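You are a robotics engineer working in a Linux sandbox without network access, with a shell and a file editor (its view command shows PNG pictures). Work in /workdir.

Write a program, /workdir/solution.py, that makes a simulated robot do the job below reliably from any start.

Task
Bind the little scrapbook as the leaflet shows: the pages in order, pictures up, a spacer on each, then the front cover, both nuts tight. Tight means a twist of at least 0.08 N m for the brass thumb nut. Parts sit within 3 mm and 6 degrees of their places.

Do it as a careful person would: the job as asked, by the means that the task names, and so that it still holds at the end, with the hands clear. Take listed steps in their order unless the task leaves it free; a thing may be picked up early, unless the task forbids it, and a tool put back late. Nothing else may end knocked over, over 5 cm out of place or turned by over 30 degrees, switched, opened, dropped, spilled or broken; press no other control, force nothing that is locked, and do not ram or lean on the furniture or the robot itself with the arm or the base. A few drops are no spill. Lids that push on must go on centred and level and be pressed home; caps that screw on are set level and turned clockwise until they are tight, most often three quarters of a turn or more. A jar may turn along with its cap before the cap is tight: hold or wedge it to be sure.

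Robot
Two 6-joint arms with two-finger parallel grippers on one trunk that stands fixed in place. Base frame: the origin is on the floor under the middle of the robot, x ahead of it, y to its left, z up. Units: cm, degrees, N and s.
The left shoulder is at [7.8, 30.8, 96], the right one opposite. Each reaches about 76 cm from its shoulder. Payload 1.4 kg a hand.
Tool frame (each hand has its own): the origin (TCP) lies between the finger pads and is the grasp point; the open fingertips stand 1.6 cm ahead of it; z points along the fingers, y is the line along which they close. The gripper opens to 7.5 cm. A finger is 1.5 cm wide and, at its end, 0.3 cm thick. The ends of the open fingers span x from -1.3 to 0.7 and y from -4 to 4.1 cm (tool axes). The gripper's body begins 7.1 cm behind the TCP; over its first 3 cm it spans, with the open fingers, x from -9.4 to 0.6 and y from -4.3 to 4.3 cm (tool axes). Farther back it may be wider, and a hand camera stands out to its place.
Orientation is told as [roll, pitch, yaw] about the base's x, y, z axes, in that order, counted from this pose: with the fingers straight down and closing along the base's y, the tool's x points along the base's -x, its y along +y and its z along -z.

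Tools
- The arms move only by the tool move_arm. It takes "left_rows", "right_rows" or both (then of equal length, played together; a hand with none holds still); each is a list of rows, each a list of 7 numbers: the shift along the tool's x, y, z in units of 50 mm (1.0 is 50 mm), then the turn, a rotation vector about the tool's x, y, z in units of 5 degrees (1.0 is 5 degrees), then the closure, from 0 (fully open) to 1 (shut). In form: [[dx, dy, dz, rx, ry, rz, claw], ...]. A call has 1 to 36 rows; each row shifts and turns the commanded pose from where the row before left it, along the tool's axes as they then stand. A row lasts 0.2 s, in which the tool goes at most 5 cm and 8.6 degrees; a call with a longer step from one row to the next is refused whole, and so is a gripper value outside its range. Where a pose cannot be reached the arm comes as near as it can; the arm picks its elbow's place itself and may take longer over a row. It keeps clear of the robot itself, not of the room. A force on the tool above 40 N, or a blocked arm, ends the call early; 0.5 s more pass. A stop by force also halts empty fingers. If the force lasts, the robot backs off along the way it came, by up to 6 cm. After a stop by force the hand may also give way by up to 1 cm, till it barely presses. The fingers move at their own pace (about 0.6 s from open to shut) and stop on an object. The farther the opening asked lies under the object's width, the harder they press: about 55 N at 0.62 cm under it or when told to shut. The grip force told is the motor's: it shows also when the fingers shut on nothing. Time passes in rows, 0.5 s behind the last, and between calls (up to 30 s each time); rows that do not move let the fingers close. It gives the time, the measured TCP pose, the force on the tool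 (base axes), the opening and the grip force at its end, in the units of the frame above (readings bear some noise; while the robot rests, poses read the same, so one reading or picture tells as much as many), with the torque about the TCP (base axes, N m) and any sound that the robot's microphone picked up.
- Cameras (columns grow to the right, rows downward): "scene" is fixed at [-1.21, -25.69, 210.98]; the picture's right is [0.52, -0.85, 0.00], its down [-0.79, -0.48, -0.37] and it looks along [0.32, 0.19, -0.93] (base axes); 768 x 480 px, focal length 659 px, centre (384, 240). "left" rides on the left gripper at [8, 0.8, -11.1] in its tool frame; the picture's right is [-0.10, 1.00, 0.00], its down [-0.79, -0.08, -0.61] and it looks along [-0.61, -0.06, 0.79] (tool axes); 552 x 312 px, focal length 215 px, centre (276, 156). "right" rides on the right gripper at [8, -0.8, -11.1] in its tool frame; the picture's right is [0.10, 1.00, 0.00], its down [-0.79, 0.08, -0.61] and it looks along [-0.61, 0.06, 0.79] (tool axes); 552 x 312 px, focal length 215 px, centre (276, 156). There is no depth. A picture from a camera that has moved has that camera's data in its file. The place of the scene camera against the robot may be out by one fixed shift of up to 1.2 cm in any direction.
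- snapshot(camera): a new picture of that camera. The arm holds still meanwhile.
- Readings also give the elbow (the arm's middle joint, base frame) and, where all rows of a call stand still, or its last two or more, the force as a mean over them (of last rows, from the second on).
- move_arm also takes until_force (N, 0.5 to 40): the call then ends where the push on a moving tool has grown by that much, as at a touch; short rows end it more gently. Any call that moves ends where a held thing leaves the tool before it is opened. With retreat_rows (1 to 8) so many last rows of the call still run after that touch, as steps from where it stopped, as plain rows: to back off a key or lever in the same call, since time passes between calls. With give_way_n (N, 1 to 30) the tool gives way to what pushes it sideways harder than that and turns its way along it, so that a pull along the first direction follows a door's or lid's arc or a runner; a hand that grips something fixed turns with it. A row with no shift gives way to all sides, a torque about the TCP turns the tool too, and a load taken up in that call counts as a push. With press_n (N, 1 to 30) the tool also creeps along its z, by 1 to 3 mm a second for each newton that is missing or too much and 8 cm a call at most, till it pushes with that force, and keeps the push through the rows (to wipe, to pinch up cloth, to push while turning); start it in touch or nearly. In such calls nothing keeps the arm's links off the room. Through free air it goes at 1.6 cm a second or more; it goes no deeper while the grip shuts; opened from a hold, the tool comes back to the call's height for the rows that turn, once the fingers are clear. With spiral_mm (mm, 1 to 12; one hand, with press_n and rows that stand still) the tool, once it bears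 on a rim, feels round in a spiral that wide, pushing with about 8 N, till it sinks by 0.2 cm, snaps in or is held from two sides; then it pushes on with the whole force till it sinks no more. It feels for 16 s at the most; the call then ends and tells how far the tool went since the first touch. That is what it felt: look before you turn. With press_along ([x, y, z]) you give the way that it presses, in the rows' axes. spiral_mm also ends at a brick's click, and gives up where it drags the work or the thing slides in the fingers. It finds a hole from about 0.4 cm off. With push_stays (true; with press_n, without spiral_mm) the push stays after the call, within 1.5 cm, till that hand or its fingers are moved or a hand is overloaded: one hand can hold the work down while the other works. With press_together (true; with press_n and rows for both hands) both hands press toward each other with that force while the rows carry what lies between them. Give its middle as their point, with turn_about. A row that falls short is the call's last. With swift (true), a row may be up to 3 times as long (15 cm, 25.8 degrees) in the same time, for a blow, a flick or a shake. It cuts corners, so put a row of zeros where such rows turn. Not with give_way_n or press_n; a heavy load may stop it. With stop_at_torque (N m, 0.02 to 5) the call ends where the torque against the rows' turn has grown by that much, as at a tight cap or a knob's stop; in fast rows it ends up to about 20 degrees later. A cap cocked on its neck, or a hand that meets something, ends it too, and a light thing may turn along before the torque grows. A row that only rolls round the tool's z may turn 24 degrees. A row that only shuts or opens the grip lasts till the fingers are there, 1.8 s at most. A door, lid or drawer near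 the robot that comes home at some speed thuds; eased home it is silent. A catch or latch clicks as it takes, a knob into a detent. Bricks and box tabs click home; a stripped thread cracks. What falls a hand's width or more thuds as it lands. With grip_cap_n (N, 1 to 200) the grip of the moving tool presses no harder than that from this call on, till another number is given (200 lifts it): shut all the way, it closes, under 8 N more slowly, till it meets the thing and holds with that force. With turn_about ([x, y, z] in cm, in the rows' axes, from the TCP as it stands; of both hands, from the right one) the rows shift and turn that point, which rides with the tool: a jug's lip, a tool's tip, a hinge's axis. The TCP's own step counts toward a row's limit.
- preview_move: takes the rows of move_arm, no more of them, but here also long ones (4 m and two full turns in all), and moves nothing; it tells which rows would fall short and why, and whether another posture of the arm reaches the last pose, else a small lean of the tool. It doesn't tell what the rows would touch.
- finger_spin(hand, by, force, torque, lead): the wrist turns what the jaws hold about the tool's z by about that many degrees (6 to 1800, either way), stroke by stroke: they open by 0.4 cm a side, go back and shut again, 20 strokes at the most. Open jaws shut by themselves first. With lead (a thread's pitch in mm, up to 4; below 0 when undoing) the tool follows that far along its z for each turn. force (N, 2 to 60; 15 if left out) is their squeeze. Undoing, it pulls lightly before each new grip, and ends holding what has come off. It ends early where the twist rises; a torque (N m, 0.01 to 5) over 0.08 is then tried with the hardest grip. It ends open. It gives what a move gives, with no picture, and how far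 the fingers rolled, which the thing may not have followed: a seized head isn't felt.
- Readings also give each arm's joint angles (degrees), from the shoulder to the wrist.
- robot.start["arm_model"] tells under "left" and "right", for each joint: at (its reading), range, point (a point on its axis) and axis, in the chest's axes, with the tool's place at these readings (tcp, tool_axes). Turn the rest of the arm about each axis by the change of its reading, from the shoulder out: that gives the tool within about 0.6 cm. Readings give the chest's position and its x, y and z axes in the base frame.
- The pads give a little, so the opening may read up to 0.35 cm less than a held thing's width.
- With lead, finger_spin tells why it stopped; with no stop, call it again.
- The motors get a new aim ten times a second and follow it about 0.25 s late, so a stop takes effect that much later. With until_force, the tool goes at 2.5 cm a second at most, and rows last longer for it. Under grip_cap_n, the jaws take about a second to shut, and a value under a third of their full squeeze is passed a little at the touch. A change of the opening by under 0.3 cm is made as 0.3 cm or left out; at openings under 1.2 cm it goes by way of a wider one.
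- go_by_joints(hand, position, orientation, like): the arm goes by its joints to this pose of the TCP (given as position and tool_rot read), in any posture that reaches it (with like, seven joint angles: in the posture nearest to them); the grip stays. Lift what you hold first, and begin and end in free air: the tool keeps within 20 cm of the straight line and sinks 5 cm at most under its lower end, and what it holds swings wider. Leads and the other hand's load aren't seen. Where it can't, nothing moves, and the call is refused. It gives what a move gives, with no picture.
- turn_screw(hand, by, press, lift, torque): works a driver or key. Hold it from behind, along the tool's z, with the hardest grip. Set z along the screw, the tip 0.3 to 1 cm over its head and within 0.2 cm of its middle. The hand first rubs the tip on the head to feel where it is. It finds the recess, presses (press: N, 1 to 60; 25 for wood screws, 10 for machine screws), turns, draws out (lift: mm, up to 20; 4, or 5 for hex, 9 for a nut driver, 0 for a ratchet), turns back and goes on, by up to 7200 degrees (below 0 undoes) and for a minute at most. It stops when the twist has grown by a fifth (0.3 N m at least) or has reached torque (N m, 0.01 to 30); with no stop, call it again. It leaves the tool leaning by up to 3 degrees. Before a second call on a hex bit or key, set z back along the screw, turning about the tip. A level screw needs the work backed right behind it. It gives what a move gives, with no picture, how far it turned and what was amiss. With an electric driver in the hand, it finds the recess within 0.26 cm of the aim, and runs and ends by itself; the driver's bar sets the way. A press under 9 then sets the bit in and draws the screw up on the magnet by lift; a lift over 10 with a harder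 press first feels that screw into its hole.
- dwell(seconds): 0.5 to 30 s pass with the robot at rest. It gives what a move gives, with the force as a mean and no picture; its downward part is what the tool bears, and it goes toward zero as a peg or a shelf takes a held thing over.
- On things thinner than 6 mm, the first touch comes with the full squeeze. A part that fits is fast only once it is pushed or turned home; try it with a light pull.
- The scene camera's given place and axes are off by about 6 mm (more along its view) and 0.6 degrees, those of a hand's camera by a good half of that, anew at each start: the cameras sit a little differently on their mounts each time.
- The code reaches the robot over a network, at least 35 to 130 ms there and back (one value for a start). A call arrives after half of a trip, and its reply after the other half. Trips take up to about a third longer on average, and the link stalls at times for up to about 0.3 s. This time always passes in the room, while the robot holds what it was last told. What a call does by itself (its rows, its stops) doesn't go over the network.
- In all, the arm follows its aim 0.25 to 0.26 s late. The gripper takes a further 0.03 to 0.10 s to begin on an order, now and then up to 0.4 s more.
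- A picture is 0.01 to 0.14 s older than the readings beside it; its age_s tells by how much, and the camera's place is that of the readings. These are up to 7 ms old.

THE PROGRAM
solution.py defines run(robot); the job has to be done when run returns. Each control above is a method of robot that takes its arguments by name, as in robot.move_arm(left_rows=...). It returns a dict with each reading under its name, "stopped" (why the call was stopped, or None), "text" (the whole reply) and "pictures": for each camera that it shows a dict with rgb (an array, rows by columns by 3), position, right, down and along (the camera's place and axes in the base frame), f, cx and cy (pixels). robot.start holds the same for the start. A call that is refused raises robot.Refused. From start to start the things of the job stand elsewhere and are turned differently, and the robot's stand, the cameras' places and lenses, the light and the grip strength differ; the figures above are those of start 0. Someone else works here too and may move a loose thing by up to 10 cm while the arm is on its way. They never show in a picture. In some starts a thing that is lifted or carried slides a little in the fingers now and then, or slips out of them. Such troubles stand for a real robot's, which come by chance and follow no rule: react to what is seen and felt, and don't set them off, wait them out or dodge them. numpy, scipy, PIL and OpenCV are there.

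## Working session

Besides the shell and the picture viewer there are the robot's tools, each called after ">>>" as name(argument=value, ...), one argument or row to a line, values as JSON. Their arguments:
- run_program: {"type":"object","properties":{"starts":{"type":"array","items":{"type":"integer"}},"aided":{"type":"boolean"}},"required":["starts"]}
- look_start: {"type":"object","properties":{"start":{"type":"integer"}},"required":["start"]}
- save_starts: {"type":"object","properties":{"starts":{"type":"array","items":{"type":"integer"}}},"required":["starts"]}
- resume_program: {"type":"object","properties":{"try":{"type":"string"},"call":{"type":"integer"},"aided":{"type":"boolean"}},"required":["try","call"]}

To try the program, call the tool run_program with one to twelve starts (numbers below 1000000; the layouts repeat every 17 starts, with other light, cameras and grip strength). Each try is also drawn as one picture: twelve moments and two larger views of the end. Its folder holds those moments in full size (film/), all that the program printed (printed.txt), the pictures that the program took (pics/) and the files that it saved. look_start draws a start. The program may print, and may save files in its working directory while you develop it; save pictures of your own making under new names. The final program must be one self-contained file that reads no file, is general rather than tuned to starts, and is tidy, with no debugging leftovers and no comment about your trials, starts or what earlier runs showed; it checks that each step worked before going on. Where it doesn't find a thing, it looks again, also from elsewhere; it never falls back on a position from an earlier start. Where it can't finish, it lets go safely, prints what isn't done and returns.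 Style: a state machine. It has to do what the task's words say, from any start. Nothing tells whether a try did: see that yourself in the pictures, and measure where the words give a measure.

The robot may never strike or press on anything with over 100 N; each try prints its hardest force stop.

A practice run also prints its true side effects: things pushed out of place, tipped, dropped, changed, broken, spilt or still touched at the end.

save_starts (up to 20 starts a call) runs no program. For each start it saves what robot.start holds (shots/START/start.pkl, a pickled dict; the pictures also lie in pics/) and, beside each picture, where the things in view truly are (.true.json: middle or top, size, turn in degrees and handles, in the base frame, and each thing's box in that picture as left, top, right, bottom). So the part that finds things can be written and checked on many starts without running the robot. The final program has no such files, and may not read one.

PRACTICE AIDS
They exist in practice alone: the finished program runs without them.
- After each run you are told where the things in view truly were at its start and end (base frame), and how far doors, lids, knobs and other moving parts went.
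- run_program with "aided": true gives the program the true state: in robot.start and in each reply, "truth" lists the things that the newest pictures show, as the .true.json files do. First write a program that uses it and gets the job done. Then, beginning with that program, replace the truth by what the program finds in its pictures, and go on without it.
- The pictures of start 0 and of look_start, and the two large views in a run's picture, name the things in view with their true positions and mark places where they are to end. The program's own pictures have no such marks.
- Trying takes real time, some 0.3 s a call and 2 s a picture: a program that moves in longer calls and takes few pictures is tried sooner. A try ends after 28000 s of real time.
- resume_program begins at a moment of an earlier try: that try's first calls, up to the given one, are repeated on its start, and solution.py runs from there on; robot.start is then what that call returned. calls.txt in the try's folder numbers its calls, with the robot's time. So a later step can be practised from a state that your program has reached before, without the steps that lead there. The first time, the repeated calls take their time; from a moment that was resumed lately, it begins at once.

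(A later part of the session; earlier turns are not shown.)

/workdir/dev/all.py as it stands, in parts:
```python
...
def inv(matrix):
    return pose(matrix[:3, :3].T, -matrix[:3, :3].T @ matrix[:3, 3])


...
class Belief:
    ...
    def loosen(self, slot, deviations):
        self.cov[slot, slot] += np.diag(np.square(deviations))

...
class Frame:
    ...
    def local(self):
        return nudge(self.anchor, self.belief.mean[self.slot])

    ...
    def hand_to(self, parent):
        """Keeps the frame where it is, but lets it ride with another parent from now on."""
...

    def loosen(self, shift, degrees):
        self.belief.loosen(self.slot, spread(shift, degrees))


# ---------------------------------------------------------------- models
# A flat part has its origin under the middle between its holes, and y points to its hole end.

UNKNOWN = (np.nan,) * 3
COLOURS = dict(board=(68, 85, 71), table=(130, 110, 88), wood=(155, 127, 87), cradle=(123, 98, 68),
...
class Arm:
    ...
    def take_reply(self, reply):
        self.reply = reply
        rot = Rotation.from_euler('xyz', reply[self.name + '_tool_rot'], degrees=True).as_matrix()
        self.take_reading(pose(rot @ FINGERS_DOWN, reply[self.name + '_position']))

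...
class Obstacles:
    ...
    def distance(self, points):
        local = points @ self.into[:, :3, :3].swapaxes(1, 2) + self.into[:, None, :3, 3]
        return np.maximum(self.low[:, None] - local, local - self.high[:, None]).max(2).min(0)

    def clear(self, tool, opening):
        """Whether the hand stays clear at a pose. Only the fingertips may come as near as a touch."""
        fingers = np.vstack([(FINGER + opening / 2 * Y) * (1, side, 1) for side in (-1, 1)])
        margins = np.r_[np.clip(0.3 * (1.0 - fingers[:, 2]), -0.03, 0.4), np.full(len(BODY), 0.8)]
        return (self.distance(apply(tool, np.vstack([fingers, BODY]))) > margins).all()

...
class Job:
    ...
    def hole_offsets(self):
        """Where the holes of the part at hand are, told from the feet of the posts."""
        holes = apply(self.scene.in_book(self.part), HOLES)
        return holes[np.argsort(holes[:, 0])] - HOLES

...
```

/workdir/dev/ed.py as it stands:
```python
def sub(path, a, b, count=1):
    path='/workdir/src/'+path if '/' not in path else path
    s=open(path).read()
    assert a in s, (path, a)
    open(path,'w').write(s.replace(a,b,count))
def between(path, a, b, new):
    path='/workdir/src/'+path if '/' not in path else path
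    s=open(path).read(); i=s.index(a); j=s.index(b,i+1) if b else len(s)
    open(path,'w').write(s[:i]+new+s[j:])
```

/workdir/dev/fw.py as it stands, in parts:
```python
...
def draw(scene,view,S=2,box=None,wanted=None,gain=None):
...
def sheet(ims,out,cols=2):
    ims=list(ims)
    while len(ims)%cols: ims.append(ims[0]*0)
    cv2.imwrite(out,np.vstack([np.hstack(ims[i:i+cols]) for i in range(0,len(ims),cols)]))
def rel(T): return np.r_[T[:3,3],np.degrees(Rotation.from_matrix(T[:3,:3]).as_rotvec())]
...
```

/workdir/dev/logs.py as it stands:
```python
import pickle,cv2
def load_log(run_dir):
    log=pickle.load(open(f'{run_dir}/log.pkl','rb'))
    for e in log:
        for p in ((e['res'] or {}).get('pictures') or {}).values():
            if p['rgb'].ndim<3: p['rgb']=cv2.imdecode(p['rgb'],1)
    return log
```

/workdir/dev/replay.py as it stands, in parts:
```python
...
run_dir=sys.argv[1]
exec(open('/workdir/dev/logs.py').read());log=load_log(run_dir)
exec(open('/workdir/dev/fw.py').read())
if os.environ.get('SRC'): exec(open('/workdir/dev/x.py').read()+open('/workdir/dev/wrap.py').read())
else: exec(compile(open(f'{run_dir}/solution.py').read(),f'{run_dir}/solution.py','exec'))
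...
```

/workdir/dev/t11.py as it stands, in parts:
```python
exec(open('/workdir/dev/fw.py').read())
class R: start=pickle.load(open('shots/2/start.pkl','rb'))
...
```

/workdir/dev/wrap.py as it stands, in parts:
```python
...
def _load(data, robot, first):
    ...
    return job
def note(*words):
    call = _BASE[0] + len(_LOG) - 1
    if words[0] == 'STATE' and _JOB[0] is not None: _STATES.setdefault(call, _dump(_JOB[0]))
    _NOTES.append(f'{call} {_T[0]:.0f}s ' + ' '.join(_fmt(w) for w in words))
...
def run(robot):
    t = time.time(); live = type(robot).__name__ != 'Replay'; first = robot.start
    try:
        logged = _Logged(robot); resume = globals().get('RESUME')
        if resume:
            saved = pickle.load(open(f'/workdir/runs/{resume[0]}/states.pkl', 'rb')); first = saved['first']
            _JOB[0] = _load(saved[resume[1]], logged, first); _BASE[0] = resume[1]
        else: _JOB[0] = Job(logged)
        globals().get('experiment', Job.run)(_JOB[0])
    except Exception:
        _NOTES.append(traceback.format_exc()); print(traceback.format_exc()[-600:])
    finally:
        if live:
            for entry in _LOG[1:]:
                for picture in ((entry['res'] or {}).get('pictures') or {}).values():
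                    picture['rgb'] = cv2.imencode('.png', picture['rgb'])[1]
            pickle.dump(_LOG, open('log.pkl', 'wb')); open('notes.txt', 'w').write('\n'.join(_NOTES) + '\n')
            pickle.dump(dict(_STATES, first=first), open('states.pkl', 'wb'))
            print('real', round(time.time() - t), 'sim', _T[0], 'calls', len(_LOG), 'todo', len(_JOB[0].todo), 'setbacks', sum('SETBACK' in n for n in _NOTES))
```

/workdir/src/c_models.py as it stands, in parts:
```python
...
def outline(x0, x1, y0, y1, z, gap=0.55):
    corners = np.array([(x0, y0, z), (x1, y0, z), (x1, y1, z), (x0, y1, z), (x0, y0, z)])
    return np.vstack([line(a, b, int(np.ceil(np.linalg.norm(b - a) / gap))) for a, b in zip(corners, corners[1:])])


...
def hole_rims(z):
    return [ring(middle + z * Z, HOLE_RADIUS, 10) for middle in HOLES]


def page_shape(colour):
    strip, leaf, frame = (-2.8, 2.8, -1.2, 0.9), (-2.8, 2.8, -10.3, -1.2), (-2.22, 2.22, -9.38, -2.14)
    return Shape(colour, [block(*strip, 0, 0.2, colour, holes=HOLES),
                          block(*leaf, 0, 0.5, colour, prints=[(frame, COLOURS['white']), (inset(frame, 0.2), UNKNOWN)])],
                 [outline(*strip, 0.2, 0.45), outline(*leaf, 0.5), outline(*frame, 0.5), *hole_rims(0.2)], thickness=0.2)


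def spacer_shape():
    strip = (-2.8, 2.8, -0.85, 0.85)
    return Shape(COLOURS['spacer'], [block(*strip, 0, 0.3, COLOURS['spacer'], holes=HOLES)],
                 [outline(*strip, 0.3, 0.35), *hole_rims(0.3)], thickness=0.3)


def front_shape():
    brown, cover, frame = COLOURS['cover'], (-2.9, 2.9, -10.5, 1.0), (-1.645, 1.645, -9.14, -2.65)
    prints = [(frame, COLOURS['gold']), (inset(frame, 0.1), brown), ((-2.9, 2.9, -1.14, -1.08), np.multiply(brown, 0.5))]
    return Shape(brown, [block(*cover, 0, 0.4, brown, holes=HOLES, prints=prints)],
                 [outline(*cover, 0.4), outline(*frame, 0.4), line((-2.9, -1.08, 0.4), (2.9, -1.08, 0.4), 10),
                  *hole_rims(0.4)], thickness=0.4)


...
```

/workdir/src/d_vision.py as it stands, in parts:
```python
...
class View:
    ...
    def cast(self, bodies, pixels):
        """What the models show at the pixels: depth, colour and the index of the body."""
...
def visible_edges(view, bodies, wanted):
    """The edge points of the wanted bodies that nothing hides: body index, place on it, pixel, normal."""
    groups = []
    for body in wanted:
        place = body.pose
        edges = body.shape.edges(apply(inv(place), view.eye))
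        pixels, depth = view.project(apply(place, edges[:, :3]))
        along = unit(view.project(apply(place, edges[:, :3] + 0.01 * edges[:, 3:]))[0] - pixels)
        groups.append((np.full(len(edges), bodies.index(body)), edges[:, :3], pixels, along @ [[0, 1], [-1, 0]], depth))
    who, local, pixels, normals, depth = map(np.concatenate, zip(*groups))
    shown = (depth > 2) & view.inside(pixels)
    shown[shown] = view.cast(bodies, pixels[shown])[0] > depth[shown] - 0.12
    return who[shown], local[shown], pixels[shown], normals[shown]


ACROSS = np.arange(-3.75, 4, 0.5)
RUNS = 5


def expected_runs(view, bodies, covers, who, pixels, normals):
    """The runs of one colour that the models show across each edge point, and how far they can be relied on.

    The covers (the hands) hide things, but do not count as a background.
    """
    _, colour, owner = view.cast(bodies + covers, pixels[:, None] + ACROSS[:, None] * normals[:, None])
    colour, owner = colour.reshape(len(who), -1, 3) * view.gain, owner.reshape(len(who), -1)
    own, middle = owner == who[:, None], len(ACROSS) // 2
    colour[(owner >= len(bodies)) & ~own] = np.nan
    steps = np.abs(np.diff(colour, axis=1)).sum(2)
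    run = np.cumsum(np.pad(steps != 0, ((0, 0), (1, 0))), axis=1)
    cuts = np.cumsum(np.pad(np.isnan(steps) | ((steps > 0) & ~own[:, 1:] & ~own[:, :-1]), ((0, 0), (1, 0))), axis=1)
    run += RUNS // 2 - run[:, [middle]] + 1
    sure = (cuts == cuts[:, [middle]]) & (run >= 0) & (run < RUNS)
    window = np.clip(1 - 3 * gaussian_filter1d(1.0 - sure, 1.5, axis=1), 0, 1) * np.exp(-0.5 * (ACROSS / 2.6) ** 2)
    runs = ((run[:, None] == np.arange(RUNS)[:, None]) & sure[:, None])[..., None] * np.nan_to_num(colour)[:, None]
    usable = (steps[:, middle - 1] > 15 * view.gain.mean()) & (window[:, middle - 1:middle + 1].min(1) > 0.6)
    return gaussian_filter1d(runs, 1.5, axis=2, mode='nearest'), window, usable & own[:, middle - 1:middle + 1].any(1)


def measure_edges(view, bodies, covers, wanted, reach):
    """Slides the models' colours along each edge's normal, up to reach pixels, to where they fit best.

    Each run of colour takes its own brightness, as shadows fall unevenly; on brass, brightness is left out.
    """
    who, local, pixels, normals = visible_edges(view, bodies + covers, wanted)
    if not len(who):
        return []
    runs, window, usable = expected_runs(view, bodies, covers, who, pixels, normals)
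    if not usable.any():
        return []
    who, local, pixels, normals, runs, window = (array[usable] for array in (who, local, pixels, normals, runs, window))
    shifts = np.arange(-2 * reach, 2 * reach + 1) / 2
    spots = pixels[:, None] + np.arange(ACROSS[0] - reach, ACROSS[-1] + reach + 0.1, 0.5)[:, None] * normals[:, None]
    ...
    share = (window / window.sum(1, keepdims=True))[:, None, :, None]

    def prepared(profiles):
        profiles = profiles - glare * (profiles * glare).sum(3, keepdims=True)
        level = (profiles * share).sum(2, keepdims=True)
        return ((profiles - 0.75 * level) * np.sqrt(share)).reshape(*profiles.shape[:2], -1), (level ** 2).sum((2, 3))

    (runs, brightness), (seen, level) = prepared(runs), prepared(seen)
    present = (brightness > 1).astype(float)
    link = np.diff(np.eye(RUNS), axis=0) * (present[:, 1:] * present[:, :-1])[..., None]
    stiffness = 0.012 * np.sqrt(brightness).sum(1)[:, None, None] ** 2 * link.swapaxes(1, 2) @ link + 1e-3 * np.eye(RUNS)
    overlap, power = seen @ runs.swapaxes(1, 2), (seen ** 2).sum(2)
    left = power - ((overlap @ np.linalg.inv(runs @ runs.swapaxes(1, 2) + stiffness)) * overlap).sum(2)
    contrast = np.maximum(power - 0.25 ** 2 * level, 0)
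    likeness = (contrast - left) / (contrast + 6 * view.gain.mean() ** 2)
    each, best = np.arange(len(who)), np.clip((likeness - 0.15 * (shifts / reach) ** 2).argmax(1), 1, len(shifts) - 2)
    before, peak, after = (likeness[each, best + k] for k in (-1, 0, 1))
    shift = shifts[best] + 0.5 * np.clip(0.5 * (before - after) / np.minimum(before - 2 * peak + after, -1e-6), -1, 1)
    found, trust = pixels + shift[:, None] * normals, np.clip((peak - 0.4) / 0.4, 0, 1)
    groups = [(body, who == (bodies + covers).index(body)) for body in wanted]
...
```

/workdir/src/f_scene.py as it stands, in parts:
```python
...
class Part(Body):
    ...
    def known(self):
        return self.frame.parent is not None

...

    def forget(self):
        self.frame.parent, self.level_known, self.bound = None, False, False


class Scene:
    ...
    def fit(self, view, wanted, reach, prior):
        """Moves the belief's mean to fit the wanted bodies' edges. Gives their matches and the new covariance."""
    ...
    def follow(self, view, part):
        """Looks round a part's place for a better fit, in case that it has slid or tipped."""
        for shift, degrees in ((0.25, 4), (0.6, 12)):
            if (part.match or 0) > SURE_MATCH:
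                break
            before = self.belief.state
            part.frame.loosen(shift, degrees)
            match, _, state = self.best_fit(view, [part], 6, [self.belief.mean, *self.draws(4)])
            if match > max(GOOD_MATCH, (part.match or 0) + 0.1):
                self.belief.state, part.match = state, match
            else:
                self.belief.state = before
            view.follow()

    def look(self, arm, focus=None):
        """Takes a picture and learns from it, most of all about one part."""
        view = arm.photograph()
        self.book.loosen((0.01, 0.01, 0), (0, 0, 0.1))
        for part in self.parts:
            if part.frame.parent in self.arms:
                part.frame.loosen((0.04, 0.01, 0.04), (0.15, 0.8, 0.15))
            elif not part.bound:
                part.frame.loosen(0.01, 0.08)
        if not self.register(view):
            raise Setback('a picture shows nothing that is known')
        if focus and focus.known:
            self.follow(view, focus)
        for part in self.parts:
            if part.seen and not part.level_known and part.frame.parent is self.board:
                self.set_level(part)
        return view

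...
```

```bash
cd /workdir && for r in runs/013*; do echo $r; grep -v STATE $r/notes.txt | cut -c1-150 | tail -70; done
```

```text
runs/013_start12
6 10s scan True ['blue page', 'yellow page', 'green page', 'pink page', 'nut']
8 17s scan True ['nut']
11 24s scan True ['nut']
13 27s scan True ['nut']
19 38s hover [0.33 0.02 0.20] 1.00 [-0.14 -0.14 -0.28 0.06 0.17 0.03]
21 40s hover [0.07 -0.08 0.09] 1.00 [-0.18 -0.30 -0.26 0.10 0.11 0.05]
23 42s down [0.12 -0.11 -0.06] 0.99
25 44s shut 5.59 8.90 [-7.78 14.93 0.01 -0.92 -0.29 1.91] 0.99
27 46s lifted 5.59 [0.02 0.23 -0.14 1.16 0.52 -1.76] 0.94
27 46s course 0.06 [1, 0, 0]
30 50s above [-0.14 0.08 6.23 -0.14 0.07 6.24] 0.88
30 50s course 0.06 [1, 0, 0]
32 52s align [-0.08 -0.09 3.87 -0.08 -0.11 3.86] 0.90 [-0.20 -0.28 -0.33 0.20 0.18 0.05]
34 54s align [0.01 -0.11 3.91 0.01 -0.12 3.93] 0.88 [-0.09 -0.16 -0.44 0.41 0.05 -0.02]
36 57s align [-0.11 -0.10 3.79 -0.11 -0.11 3.77] 0.89 [-0.05 -0.19 -0.47 0.48 0.21 -0.08]
38 59s align [-0.02 0.13 3.80 -0.02 0.13 3.79] 0.88 [-0.14 -0.25 -0.47 0.43 0.25 0.02]
40 62s align [0.01 -0.07 3.83 0.01 -0.09 3.83] 0.91 [-0.12 -0.32 -0.39 0.42 0.26 0.11]
42 63s entered [0.06 -0.03 2.62 0.06 -0.02 2.63] 0.87 [-0.5, -0.1, 0.8]
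44 65s lower [0.09 -0.07 1.10 0.09 -0.06 1.13] 0.97 [-0.4, -0.4, 0.8]
47 67s released [0.02 -0.02 0.43 -0.53 -0.18 0.82] 0.99
52 74s hover [0.15 0.17 -0.29] 0.98 [-0.05 -0.08 -0.46 0.47 0.09 -0.02]
54 76s hover [0.02 0.02 -0.14] 1.00 [0.01 0.05 -0.52 0.49 -0.02 -0.08]
56 78s down [-0.03 0.07 -0.00] 0.94
58 80s shut 5.59 9.60 [-7.82 -18.18 -0.00 -1.21 0.03 0.31] 0.87
60 82s lifted 5.59 [0.02 0.19 -0.24 1.08 -0.27 -0.02] 0.77
60 82s course 0.06 [1, 0, 0]
63 86s above [0.05 0.00 5.99 0.05 0.06 5.97] 0.78
63 86s course 0.06 [1, 0, 0]
65 89s align [-0.11 -0.10 3.75 -0.11 -0.10 3.76] 0.78 [0.10 -0.10 -0.53 0.56 -0.04 0.01]
67 91s align [0.01 0.16 3.72 0.01 0.18 3.72] 0.73 [-0.04 -0.22 -0.59 0.59 0.03 -0.02]
69 94s align [0.00 0.11 3.88 0.00 0.11 3.89] 0.77 [-0.11 -0.14 -0.60 0.54 0.08 0.15]
71 96s align [0.03 0.00 3.95 0.03 0.01 3.96] 0.65 [-0.15 -0.12 -0.47 0.39 0.17 0.17]
73 98s entered [0.01 0.14 2.71 0.01 0.15 2.71] 0.83 [0.3, 0.0, 0.7]
75 100s lower [0.08 0.07 1.38 0.08 0.14 1.41] 0.93 [-0.2, -0.1, 2.3]
78 102s released [0.02 0.01 0.60 -0.24 -0.22 -0.33] 0.98
83 110s hover [-0.04 0.20 -0.03] 1.00 [-0.06 -0.21 -0.33 0.23 0.07 0.00]
85 111s down [-0.07 0.08 -0.01] 0.98
87 113s shut 5.58 9.70 [1.61 29.51 0.04 -0.77 -0.10 0.85] 0.93
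89 115s lifted 5.58 [0.01 0.09 -0.11 0.98 0.35 -0.28] 0.87
89 115s course 0.06 [1, 0, 0]
92 120s above [0.07 0.12 6.24 0.07 0.10 6.23] 0.89
92 120s course 0.06 [1, 0, 0]
94 122s align [-0.09 -0.11 3.84 -0.09 -0.12 3.84] 0.89 [-0.07 -0.24 -0.36 0.26 -0.03 0.02]
96 124s align [0.10 -0.00 3.80 0.10 0.01 3.79] 0.88 [-0.13 -0.40 -0.09 0.17 -0.02 -0.04]
98 127s align [-0.04 -0.08 3.92 -0.04 -0.08 3.92] 0.90 [-0.01 -0.36 -0.07 0.13 -0.13 -0.10]
100 129s entered [-0.03 -0.02 2.60 -0.03 0.01 2.62] 0.89 [0.6, 0.2, 1.6]
102 130s lower [-0.01 0.04 1.54 -0.01 0.09 1.58] 0.96 [-0.6, -0.1, 1.1]
105 133s released [-0.00 0.03 0.89 -0.91 0.16 -0.08] 1.00
110 140s hover [0.19 0.12 -0.17] 0.97 [-0.00 -0.06 -0.43 0.38 -0.10 -0.11]
112 142s hover [-0.00 -0.08 0.08] 1.00 [-0.04 0.12 -0.96 0.86 0.04 -0.03]
114 144s down [-0.05 -0.04 -0.17] 1.00
116 145s down [-0.03 -0.11 0.03] 0.98
118 148s shut 5.58 15.60 [-7.90 -23.68 0.01 -1.05 0.13 0.45] 0.87
120 149s lifted 5.58 [0.04 0.18 -0.27 5.36 1.43 -2.23] 0.92
120 149s course 0.06 [1, 0, 0]
123 154s SETBACK the spacer is not seen in the hand
runs/013_start8
6 10s scan True ['front cover', 'nut', 'nut']
8 15s scan True []
11 22s scan True []
13 25s scan True []
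19 37s hover [0.21 0.09 0.19] 1.00 [0.04 -0.15 -0.15 0.22 -0.03 -0.10]
21 40s hover [0.17 -0.03 0.07] 1.00 [0.05 -0.07 -0.40 0.49 0.05 -0.14]
23 42s down [0.20 -0.14 0.09] 1.00
25 44s shut 5.58 9.70 [-7.64 14.99 0.01 0.02 0.15 0.80] 0.99
27 46s lifted 5.58 [0.01 0.28 -0.31 0.29 0.08 -0.75] 0.97
27 46s course 2.68 [4, -3, 0]
30 51s above [-0.20 0.68 6.16 -0.21 0.70 6.33] 0.84
30 51s course 2.81 [4, -3, 0]
32 54s align [-0.19 -0.07 3.93 -0.20 -0.08 4.12] 0.85 [0.09 -0.13 -0.19 0.28 -0.13 -0.09]
34 56s align [-0.16 0.04 3.80 -0.17 0.05 3.97] 0.89 [0.09 -0.15 -0.29 0.35 -0.05 -0.21]
36 59s align [-0.01 0.02 4.00 -0.02 0.02 4.20] 0.86 [0.09 -0.14 -0.13 0.29 -0.04 -0.21]
38 60s entered [-0.06 0.06 2.54 -0.07 0.07 2.73] 0.89 [0.4, -0.1, 0.1]
40 62s lower [-0.06 0.10 1.42 -0.07 0.11 1.61] 0.92 [-0.7, -0.1, 2.4]
42 64s lower [-0.05 0.09 1.41 -0.05 0.09 1.60] 0.88 [1.9, 0.7, 6.0]
45 67s released [0.00 -0.00 0.39 -0.08 -0.15 -0.09] 1.00
51 81s hover [0.07 0.01 0.27] 1.00 [-0.08 -0.26 -0.11 0.08 0.02 0.09]
53 84s hover [-0.07 0.07 0.10] 1.00 [0.05 -0.35 -0.08 0.15 0.04 0.03]
55 85s down [-0.07 -0.06 -0.01] 0.98
57 88s shut 5.58 10.50 [-8.11 -18.21 0.01 -1.00 0.16 0.59] 0.81
59 89s lifted 5.58 [-0.00 0.21 -0.31 1.19 0.02 0.04] 0.77
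59 89s course 1.53 [1, -3, 180]
63 101s above [-0.61 0.21 5.88 -0.62 0.12 6.10] 0.85
63 101s course 0.06 [1, 0, 180]
65 105s align [0.78 -0.84 4.27 0.78 -0.84 4.37] 0.85 [0.06 -0.01 -0.44 0.64 0.04 0.10]
67 108s align [0.19 -0.15 3.94 0.19 -0.15 3.95] 0.78 [0.09 -0.04 -0.29 0.63 0.02 0.14]
69 112s align [0.26 -0.11 3.98 0.26 -0.12 4.00] 0.87 [0.13 -0.10 0.07 0.35 0.08 0.00]
71 116s align [0.32 -0.07 3.10 0.30 -0.37 3.19] 1.00 [0.15 -0.13 0.14 0.59 -0.21 0.04]
73 119s align [-0.53 -0.26 3.59 -0.54 -0.21 3.51] 0.96 [0.07 -0.19 -0.19 0.69 -0.18 -0.16]
75 122s align [0.04 -0.22 3.48 0.04 -0.28 3.49] 1.00 [0.09 -0.32 -0.37 1.02 -0.04 0.01]
77 124s SETBACK the spacer is not seen in the hand
```

```bash
cd /workdir && python dev/replay.py runs/013_start12 "[71,123]" "(206,70,346,170)" 4 2 | cut -c1-200; cp v/a.png v/b.png; python dev/replay.py runs/013_start8 "[63,69,71,77]" "(206,70,346,170)" 4 2 | cut -c1-200; python - <<'E'
import cv2,numpy as np
cv2.imwrite('/workdir/v/a.png',np.vstack([cv2.imread('/workdir/v/b.png'),cv2.imread('/workdir/v/a.png')]))
E
```

```text
71 [('board', 1.0), ('cradl', 0.97), ('back', 1.0), ('posts', 1.0), ('blue ', 0.97), ('green', 1.0), ('space', 0.61)]
~^^^^^^^^^^^^^^^^^^^^^
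  File "runs/013_start12/solution.py", line 917, in look
    view = arm.photograph()
  File "runs/013_start12/solution.py", line 691, in photograph
    picture = self.robot.snapshot(camera=self.name)['pictures'][self.name]
              ~~~~~~~~~~~~~~~~~~~^^^^^^^^^^^^^^^^^^
  File "runs/013_start12/solution.py", line 1376, in f
    try: r = getattr(s.r, n)(**k)
             ~~~~~~~~~~~~~~~^^^^^
  File "/workdir/dev/replay.py", line 19, in f
    assert log[s.i]['name']==n,(s.i,n,log[s.i]['name'])
           ^^^^^^^^^^^^^^^^^^^
AssertionError: (77, 'snapshot', 'move_arm')

63 [('board', 1.0), ('cradl', 0.95), ('back', 1.0), ('posts', 0.78), ('blue ', 1.0), ('yello', 1.0), ('green', 1.0), ('pink ', 1.0), ('space', 0.6)]
69 [('board', 0.96), ('cradl', 1.0), ('posts', 0.77), ('blue ', 1.0), ('yello', 0.15), ('green', 1.0), ('pink ', 0.1), ('space', 0.88)]
71 [('board', 1.0), ('cradl', 0.96), ('posts', 0.73), ('blue ', 0.48), ('yello', 0.0), ('green', 0.99), ('pink ', 0.31), ('space', 0.91)]
```

View /workdir/v/a.png

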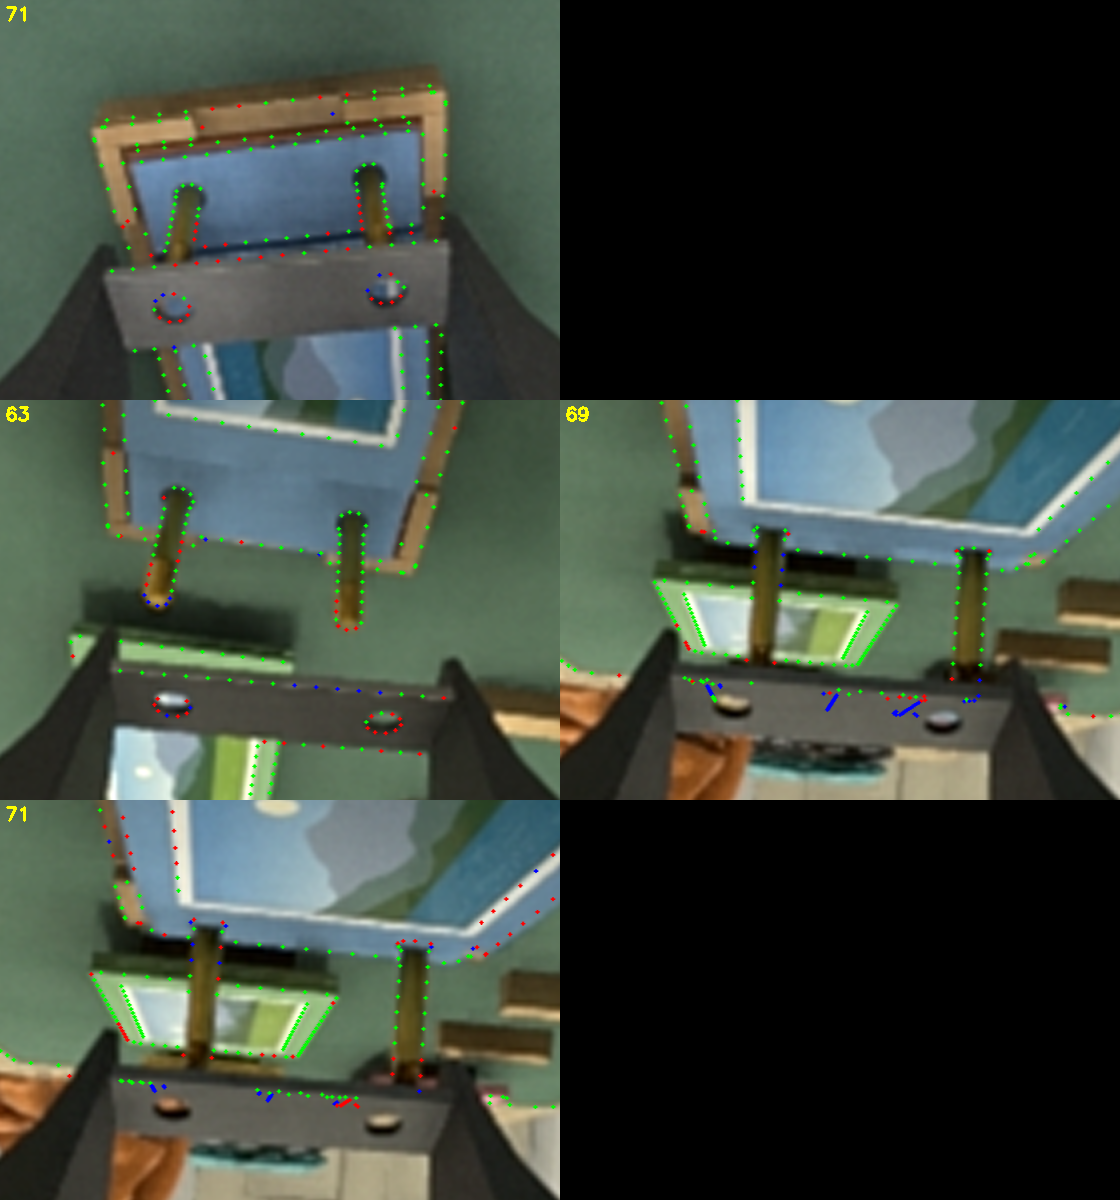

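```bash
cd /workdir && python - <<'E'
exec(open('/workdir/dev/ed.py').read())
sub('d_vision.py','''body index, place on it, pixel, normal."""''','''body index, place on it, pixel, normal, depth."""''')
sub('d_vision.py','return who[shown], local[shown], pixels[shown], normals[shown]','return who[shown], local[shown], pixels[shown], normals[shown], depth[shown]')
between('d_vision.py','def expected_runs','def measure_edges','''def expected_runs(view, bodies, covers, who, pixels, normals, distance):
    """The runs of one colour that the models show across each edge point, and how far they can be relied on.

    Three more runs, a red, a green and a blue one, stand for a background whose colour is not known.
    """
    depth, colour, owner = (array.reshape(len(who), len(ACROSS), *array.shape[1:]) for array in
                            view.cast(bodies + covers, pixels[:, None] + ACROSS[:, None] * normals[:, None]))
    own, middle = owner == who[:, None], len(ACROSS) // 2
    free = np.isnan(colour).any(2) | ((owner >= len(bodies)) & ~own)
    hidden = free & ~own & (depth < distance[:, None] - 0.6)
    colour = np.where(free[..., None], 0, colour * view.gain)
    steps = np.abs(np.diff(colour, axis=1)).sum(2)
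    run = np.cumsum(np.pad(steps > 0, ((0, 0), (1, 0))), axis=1)
    breaks = hidden[:, 1:] | hidden[:, :-1] | ((steps > 0) & ~own[:, 1:] & ~own[:, :-1])
    cuts = np.cumsum(np.pad(breaks, ((0, 0), (1, 0))), axis=1)
    run += RUNS // 2 - run[:, [middle]] + 1
    sure = (cuts == cuts[:, [middle]]) & (run >= 0) & (run < RUNS) & ~hidden
    window = np.clip(1 - 3 * gaussian_filter1d(1.0 - sure, 1.5, axis=1), 0, 1)
    usable = (steps[:, middle - 1] > 15 * view.gain.mean()) & (window[:, middle - 1:middle + 1].min(1) > 0.6)
    window *= np.exp(-0.5 * (ACROSS / np.where(free, 1.8, 2.6)) ** 2)
    runs = ((run[:, None] == np.arange(RUNS)[:, None]) & sure[:, None])[..., None] * colour[:, None]
    runs = np.concatenate([runs, 100.0 * (free & sure)[:, None, :, None] * np.eye(3)[:, None]], axis=1)
    return gaussian_filter1d(runs, 1.5, axis=2, mode='nearest'), window, usable & own[:, middle - 1:middle + 1].any(1)


''')
sub('d_vision.py','who, local, pixels, normals = visible_edges(','who, local, pixels, normals, depth = visible_edges(')
sub('d_vision.py','expected_runs(view, bodies, covers, who, pixels, normals)\n    if','expected_runs(view, bodies, covers, who, pixels, normals, depth)\n    if')
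between('d_vision.py','    present = (brightness > 1)','    overlap, power','''    present = (brightness > 1) & (np.arange(RUNS + 3) < RUNS)
    link = np.diff(np.eye(RUNS + 3), axis=0) * (present[:, 1:] & present[:, :-1])[..., None]
    stiffness = 0.012 * (np.sqrt(brightness) * present).sum(1)[:, None, None] ** 2 * link.swapaxes(1, 2) @ link
    stiffness += 1e-3 * np.eye(RUNS + 3)
''')
sub('c_models.py','[outline(*strip, 0.3, 0.35), *hole_rims(0.3)]','[outline(*strip, 0.3, 0.35), outline(*strip, 0, 0.35), *hole_rims(0.3)]')
sub('c_models.py','[outline(*strip, 0.2, 0.45), outline(*leaf, 0.5)','[outline(*strip, 0.2, 0.45), outline(*strip, 0, 0.45), outline(*leaf, 0.5)')
sub('c_models.py','[outline(*cover, 0.4), outline(*frame, 0.4)','[outline(*cover, 0.4), outline(*cover, 0), outline(*frame, 0.4)')
sub('f_scene.py','''    def forget(self):''','''    def loosen(self, shift, degrees):
        """Allows for a motion of the part. In a hand it can only slide and tip between the pads."""
        if isinstance(self.frame.parent, Arm):
            self.frame.loosen(shift * np.array([1, 0.1, 1]), degrees * np.array([0.15, 1, 0.15]))
        else:
            self.frame.loosen(shift, degrees)

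    def forget(self):''')
sub('f_scene.py','part.frame.loosen(shift, degrees)\n            match','part.loosen(shift, degrees)\n            match')
between('f_scene.py','            if part.frame.parent in self.arms:','        if not self.register','''            if not part.bound:
                part.loosen(*((0.02, 0.6) if part.frame.parent in self.arms else (0.01, 0.08)))
''')
E
cat > dev/track.py <<'E'
exec(open('/workdir/dev/fw.py').read()); exec(open('/workdir/dev/logs.py').read())
_w=open('/workdir/dev/wrap.py').read(); exec(_w[:_w.index('def note(')])
_cache={}
class Stub:
    Refused=type('Refused',(Exception,),{});entry=None
    def snapshot(s,camera): return s.entry['res']
def track(run,call,last=None):
    """yields (call, job, arm) before each picture from a saved state on"""
    d='/workdir/runs/'+run
    if run not in _cache: _cache.clear();_cache[run]=load_log(d),pickle.load(open(d+'/states.pkl','rb'))
    log,st=_cache[run]; base=min(k for k in st if k!='first'); stub=Stub(); job=_load(st[call],stub,st['first'])
    for i in range(call-base+1,len(log) if last is None else min(len(log),last-base+1)):
        e=log[i]
        if e['res'] is None: continue
        if e['name']=='snapshot':
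            stub.entry=e; yield i+base,job,job.scene.arms[e['args']['camera']=='right']
        else:
            for a in job.scene.arms: a.take_reply(e['res']) if a.name+'_rows' in e['args'] or e['args'].get('hand')==a.name else None
def states(run):
    return [(int(l.split()[0]),*l.strip().split(' ',4)[3:]) for l in open(f'/workdir/runs/{run}/notes.txt') if ' STATE ' in l]
E
cat > dev/t15.py <<'E'
exec(open('/workdir/dev/track.py').read())
ims=[];show=eval(sys.argv[2]) if len(sys.argv)>2 else []
for run in sys.argv[1].split(','):
  for call,state,name in states(run):
    if state!='carry' or (len(sys.argv)>3 and sys.argv[3] not in name): continue
    print(run,name);first=None
    for c,job,arm in track(run,call):
        if arm.width>7: break
        sc,part=job.scene,job.part
        if first is None: first=part.frame.local
        view=sc.look(arm,part);st=sc.belief.state;tight=rel(inv(first)@part.frame.local)
        if (run[-2:],c) in show or c in show: im=draw(sc,view,4,(206,70,346,170)).copy();cv2.putText(im,str(c),(5,20),0,.6,(0,255,255),2);ims.append(im)
        n=[len(e.trust) for e in measure_edges(view,sc.bodies,sc.covers,[part],2)]
        part.loosen(.3,5);m,cov=sc.fit(view,[part],3,sc.belief.mean.copy());loose=rel(inv(first)@part.frame.local);sc.belief.state=st
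        print(c,n,round(part.match or 0,2),tight[[1,2,3]],'loose',round(m.get(part,0),2),loose[[1,2,3]],job.hole_offsets().mean(0))
if ims: sheet(ims,'/workdir/v/a.png',2)
E
python dev/t15.py 013_start12,013_start8 "[71,123,63,69,77,40]"
```

```text
013_start12 blue page
30 [115] 0.8 [-0.01 -0.    0.18] loose 0.81 [-0.02 -0.01  0.15] [-0.14  0.08  6.24]
32 [110] 0.84 [-0.01 -0.01  0.11] loose 0.85 [-0.02 -0.03 -0.18] [-0.08 -0.09  3.87]
34 [116] 0.83 [-0.01 -0.01  0.1 ] loose 0.84 [-0.02 -0.03 -0.09] [ 0.01 -0.1   3.92]
36 [110] 0.82 [-0.01 -0.02  0.03] loose 0.85 [-0.02 -0.03 -0.27] [-0.1  -0.09  3.79]
38 [115] 0.85 [-0.01 -0.02 -0.05] loose 0.96 [-0.03 -0.07 -1.57] [-0.02  0.14  3.8 ]
40 [116] 0.85 [-0.02 -0.02  0.02] loose 0.87 [-0.03 -0.04 -0.27] [ 0.01 -0.06  3.84]
42 [105] 0.79 [-0.02 -0.03 -0.18] loose 0.97 [-0.03 -0.08 -2.13] [ 0.07 -0.01  2.64]
44 [93] 0.93 [-0.02 -0.03 -0.56] loose 1.0 [-0.03 -0.07 -1.64] [ 0.1  -0.03  1.16]
013_start12 spacer
63 [72] 0.74 [-0.02  0.    1.1 ] loose 0.7 [0.03 0.07 3.65] [0.07 0.05 6.02]
65 [66] 0.84 [ 0.09  0.07 -2.96] loose 0.88 [ 0.1   0.07 -3.89] [-0.09 -0.02  3.85]
67 [71] 0.76 [ 0.09  0.06 -3.81] loose 0.77 [ 0.07  0.04 -4.61] [0.04 0.24 3.81]
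69 [66] 0.85 [ 0.1   0.07 -4.31] loose 0.86 [ 0.14  0.11 -4.93] [0.02 0.16 3.95]
71 [71] 0.79 [ 0.11  0.07 -4.33] loose 0.82 [ 0.11  0.09 -4.32] [0.05 0.04 4.  ]
73 [65] 0.74 [ 0.11  0.07 -4.71] loose 0.74 [ 0.05  0.01 -5.68] [0.   0.17 2.74]
75 [63] 0.87 [ 0.1   0.06 -4.7 ] loose 0.94 [ 0.04  0.01 -4.64] [0.07 0.11 1.42]
013_start12 yellow page
92 [116] 0.88 [-0.   -0.01  0.14] loose 0.87 [-0.02 -0.03 -0.14] [0.06 0.11 6.24]
94 [118] 0.81 [-0.   -0.01 -0.05] loose 1.0 [-0.03 -0.08 -2.11] [-0.09 -0.11  3.84]
96 [114] 0.8 [-0.   -0.01 -0.09] loose 1.0 [-0.05 -0.11 -2.37] [0.1  0.01 3.8 ]
98 [117] 0.83 [-0.   -0.01 -0.2 ] loose 1.0 [-0.03 -0.09 -2.24] [-0.03 -0.07  3.92]
100 [106] 0.77 [-0.   -0.02 -0.66] loose 0.93 [-0.05 -0.12 -2.71] [-0.02  0.01  2.63]
102 [95] 0.96 [-0.   -0.03 -0.92] loose 0.97 [-0.02 -0.06 -1.66] [0.01 0.08 1.58]
013_start12 spacer
123 [73] 0.76 [-0.07 -0.01  5.29] loose 0.69 [-0.06  0.02  6.94] [ 0.32 -0.22  6.1 ]
013_start8 blue page
30 [165] 0.88 [-0.01  0.   -0.03] loose 0.89 [-0.04 -0.   -0.05] [-0.21  0.69  6.24]
32 [162] 0.85 [-0.01  0.   -0.03] loose 0.85 [ 0.    0.01 -0.02] [-0.2  -0.07  4.02]
34 [162] 0.88 [-0.01  0.   -0.04] loose 0.89 [ 0.    0.01 -0.03] [-0.17  0.05  3.88]
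36 [155] 0.88 [-0.01  0.01 -0.02] loose 0.88 [-0.01  0.01 -0.01] [-0.01  0.03  4.1 ]
38 [149] 0.86 [-0.01  0.01 -0.05] loose 0.87 [ 0.01  0.01 -0.02] [-0.06  0.09  2.64]
40 [122] 0.94 [-0.02  0.   -0.3 ] loose 0.93 [-0.09 -0.03 -0.41] [-0.06  0.1   1.52]
42 [125] 0.93 [-0.03 -0.   -0.31] loose 0.92 [-0.1  -0.03 -0.42] [-0.06  0.07  1.5 ]
013_start8 spacer
63 [75] 0.73 [-0.04 -0.02  1.6 ] loose 0.71 [-0.26 -0.18  2.88] [-0.64 -0.07  5.57]
65 [70] 0.81 [-0.04  0.    2.41] loose 0.93 [-0.04  0.02  2.99] [ 0.93 -0.84  3.85]
67 [68] 0.81 [-0.04  0.01  2.22] loose 0.91 [-0.09  0.01  0.87] [ 0.32 -0.13  3.49]
69 [69] 0.87 [-0.05  0.01  1.98] loose 0.91 [-0.13 -0.02  1.07] [ 0.39 -0.08  3.51]
71 [77] 0.88 [-0.07  0.02  2.38] loose 0.95 [-0.08  0.04  2.56] [0.34 0.16 3.58]
73 [71] 0.82 [-0.08  0.03  2.95] loose 0.86 [-0.05  0.05  3.77] [-0.11  0.42  3.97]
75 [64] 0.92 [-0.08  0.03  3.56] loose 0.9 [-0.12  0.03  5.08] [0.47 0.46 3.87]
77 [74] 0.92 [-0.09  0.03  4.08] loose 0.93 [-0.08  0.05  4.66] [0.48 0.74 4.53]
```

View /workdir/v/a.png

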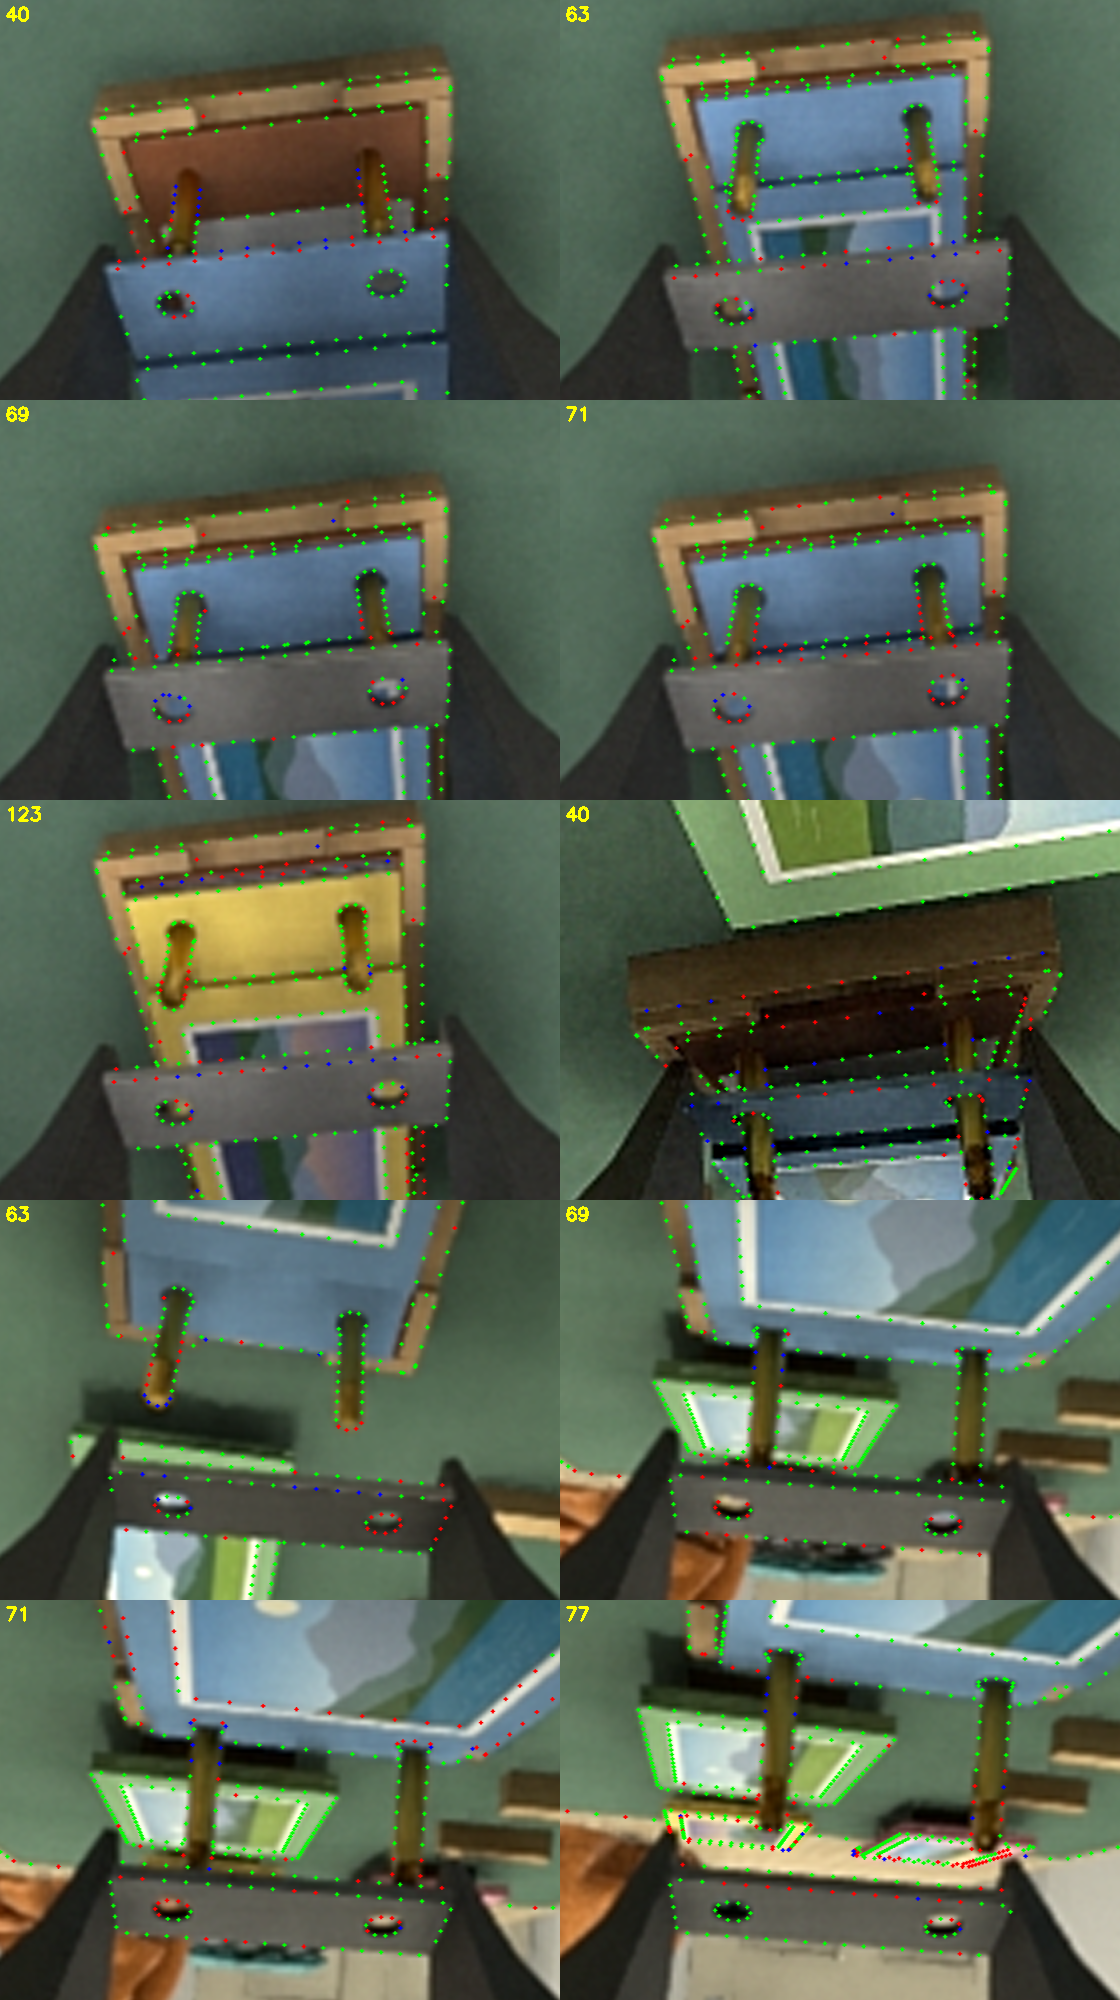

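```bash
cd /workdir && python - <<'E'
exec(open('/workdir/dev/ed.py').read())
sub('d_vision.py','stiffness = 0.012 *','stiffness = EVEN_LIGHT *')
sub('d_vision.py','RUNS = 5\n','RUNS, EVEN_LIGHT = 5, 0.012\n')
E
cat > dev/t16.py <<'E'
exec(open('/workdir/dev/track.py').read())
def trial(runs,shade,verbose=False):
  R=[];ent=[]
  for run in runs:
    for call,state,name in states(run):
      if state!='pick': continue
      first=None;n=0
      for c,job,arm in track(run,call):
        sc,part=job.scene,job.part
        if n==0:
            for b in sc.bodies:
                for s in b.shape.solids:
                    if s.shade==0.55: s.shade=shade
        n+=1
        if arm.width>7 and first is not None: break
        if arm.width<7 and first is None:
            part.frame.loosen((.15,.03,.01),(.3,.3,2));sc.look(arm,part);part.frame.hand_to(arm);first=part.frame.local;part.loosen(.02,1);continue
        view=sc.look(arm,part)
        if first is None: continue
        st=sc.belief.state;tight=rel(inv(first)@part.frame.local);h=job.hole_offsets().mean(0)
        part.loosen(.3,5);m,cov=sc.fit(view,[part],3,sc.belief.mean.copy());loose=rel(inv(first)@part.frame.local);sc.belief.state=st
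        R.append((name=='spacer',part.match or 0,*tight[[1,2,3]],*loose[[1,2,3]]))
        if h[2]<3.1 and np.hypot(*h[:2])<.4: ent.append(h[:2])
        if verbose: print(run,c,name,np.array(R[-1]),h)
  R=np.array(R,float)
  for k in (0,1): r=R[R[:,0]==k];print('   ','page' if k==0 else 'spac','match',r[:,1].mean().round(2),r[:,1].min().round(2),'tight',np.sqrt((r[:,2:5]**2).mean(0)),'loose',np.sqrt((r[:,5:]**2).mean(0)),end='')
  print(' ent',np.sqrt((np.array(ent)**2).mean(0)).round(3),flush=True)
for EVEN_LIGHT,shade in eval(sys.argv[2]):
    print(EVEN_LIGHT,shade,end='');trial(sys.argv[1].split(','),shade,len(sys.argv)>3)
E
(python dev/t16.py 013_start12,013_start8 "[(.012,.55),(.012,.8),(.003,.55)]" > /tmp/a &  python dev/t16.py 013_start12,013_start8 "[(.003,.8),(.001,.75),(.0003,.75)]" > /tmp/b; wait); cat /tmp/a /tmp/b
```

```text
0.012 0.55    page match 0.62 0.0 tight [0.04 0.03 0.44] loose [0.06 0.05 0.97]    spac match 0.41 0.0 tight [0.1  0.05 1.24] loose [0.07 0.04 1.65] ent [0.07 0.07]
0.012 0.8    page match 0.65 0.0 tight [0.02 0.01 0.25] loose [0.04 0.03 0.46]    spac match 0.41 0.0 tight [0.09 0.05 1.26] loose [0.07 0.04 1.54] ent [0.07 0.06]
0.003 0.55    page match 0.65 0.0 tight [0.04 0.03 0.41] loose [0.06 0.04 0.77]    spac match 0.41 0.0 tight [0.11 0.06 1.18] loose [0.07 0.04 1.61] ent [0.07 0.06]
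0.003 0.8    page match 0.67 0.0 tight [0.03 0.01 0.23] loose [0.05 0.02 0.3 ]    spac match 0.41 0.0 tight [0.04 0.02 1.32] loose [0.07 0.05 1.62] ent [0.07 0.05]
0.001 0.75    page match 0.68 0.0 tight [0.03 0.01 0.3 ] loose [0.05 0.02 0.34]    spac match 0.41 0.0 tight [0.04 0.02 1.34] loose [0.07 0.04 1.67] ent [0.07 0.05]
0.0003 0.75    page match 0.69 0.0 tight [0.04 0.01 0.39] loose [0.05 0.02 0.4 ]    spac match 0.41 0.0 tight [0.04 0.02 1.33] loose [0.07 0.04 1.67] ent [0.07 0.04]
```

```bash
cd /workdir && python dev/t16.py 013_start12 "[(.001,.8)]" v | cut -c1-150
```

```text
0.001 0.8013_start12 27 blue page [ 0.    0.95 -0.02 -0.    0.05 -0.04  0.01  0.83] [-8.24 15.07  1.82]
013_start12 30 blue page [ 0.    0.99 -0.04 -0.    0.44 -0.06 -0.01  0.59] [-0.13  0.1   6.28]
013_start12 32 blue page [ 0.    0.99 -0.04 -0.01  0.42 -0.06 -0.03  0.23] [-0.07 -0.08  3.91]
013_start12 34 blue page [ 0.    0.98 -0.05 -0.01  0.49 -0.06 -0.02  0.42] [ 0.02 -0.09  3.97]
013_start12 36 blue page [ 0.    0.96 -0.05 -0.01  0.49 -0.07 -0.03  0.26] [-0.1  -0.08  3.83]
013_start12 38 blue page [ 0.    0.96 -0.05 -0.01  0.54 -0.06 -0.02  0.54] [-0.01  0.15  3.85]
013_start12 40 blue page [ 0.    0.97 -0.06 -0.01  0.56 -0.06 -0.02  0.53] [ 0.02 -0.05  3.89]
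013_start12 42 blue page [ 0.    0.96 -0.06 -0.01  0.51 -0.07 -0.02  0.4 ] [0.07 0.01 2.69]
013_start12 44 blue page [ 0.    1.   -0.06 -0.01  0.59 -0.07 -0.02  0.56] [ 0.1  -0.03  1.21]
013_start12 60 spacer [ 1.  0.  0. -0.  0.  0. -0.  0.] [-0.46  0.75  1.31]
013_start12 63 spacer [ 1.    0.    0.02  0.   -0.    0.02  0.   -0.  ] [ 7.81 18.28  6.73]
013_start12 65 spacer [ 1.    0.    0.04  0.   -0.02  0.04  0.   -0.02] [ 7.96 17.89  5.62]
013_start12 67 spacer [ 1.    0.    0.04  0.   -0.02  0.04  0.   -0.02] [ 8.   18.15  5.87]
013_start12 69 spacer [ 1.    0.    0.04  0.   -0.03  0.04  0.   -0.03] [ 8.14 17.97  6.06]
013_start12 71 spacer [ 1.    0.    0.05  0.   -0.03  0.05  0.   -0.03] [ 8.15 17.86  6.02]
013_start12 73 spacer [ 1.    0.    0.05  0.   -0.03  0.05  0.   -0.03] [ 8.03 18.03  4.77]
013_start12 75 spacer [ 1.    0.    0.05  0.   -0.03  0.05  0.   -0.03] [ 8.08 17.99  3.46]
013_start12 89 yellow page [ 0.    0.    0.   -0.02  0.04  0.   -0.02  0.04] [-0.54 -0.11  2.09]
013_start12 92 yellow page [ 0.    0.    0.   -0.02  0.03  0.   -0.02  0.03] [ -2.   -29.34   7.1 ]
013_start12 94 yellow page [ 0.    0.    0.   -0.02  0.02  0.   -0.02  0.02] [ -2.23 -29.57   4.46]
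013_start12 96 yellow page [ 0.    0.    0.   -0.02  0.02  0.   -0.02  0.02] [ -1.76 -29.47   4.48]
013_start12 98 yellow page [ 0.    0.    0.   -0.02  0.02  0.   -0.02  0.02] [ -2.02 -29.54   4.54]
013_start12 100 yellow page [ 0.    0.    0.   -0.02  0.02  0.   -0.02  0.02] [ -1.96 -29.46   3.21]
013_start12 102 yellow page [ 0.    0.    0.   -0.02  0.02  0.   -0.02  0.02] [ -1.87 -29.4    2.21]
013_start12 120 spacer [ 1.    0.    0.   -0.   -0.02  0.   -0.   -0.02] [-0.33  0.6   2.  ]
013_start12 123 spacer [ 1.    0.    0.01 -0.   -0.02  0.01 -0.   -0.02] [ 9.01 23.14  9.19]
    page match 0.55 0.0 tight [0.04 0.01 0.36] loose [0.05 0.02 0.38]    spac match 0.0 0.0 tight [0.03 0.   0.02] loose [0.03 0.   0.02] ent [0.09 0.
```

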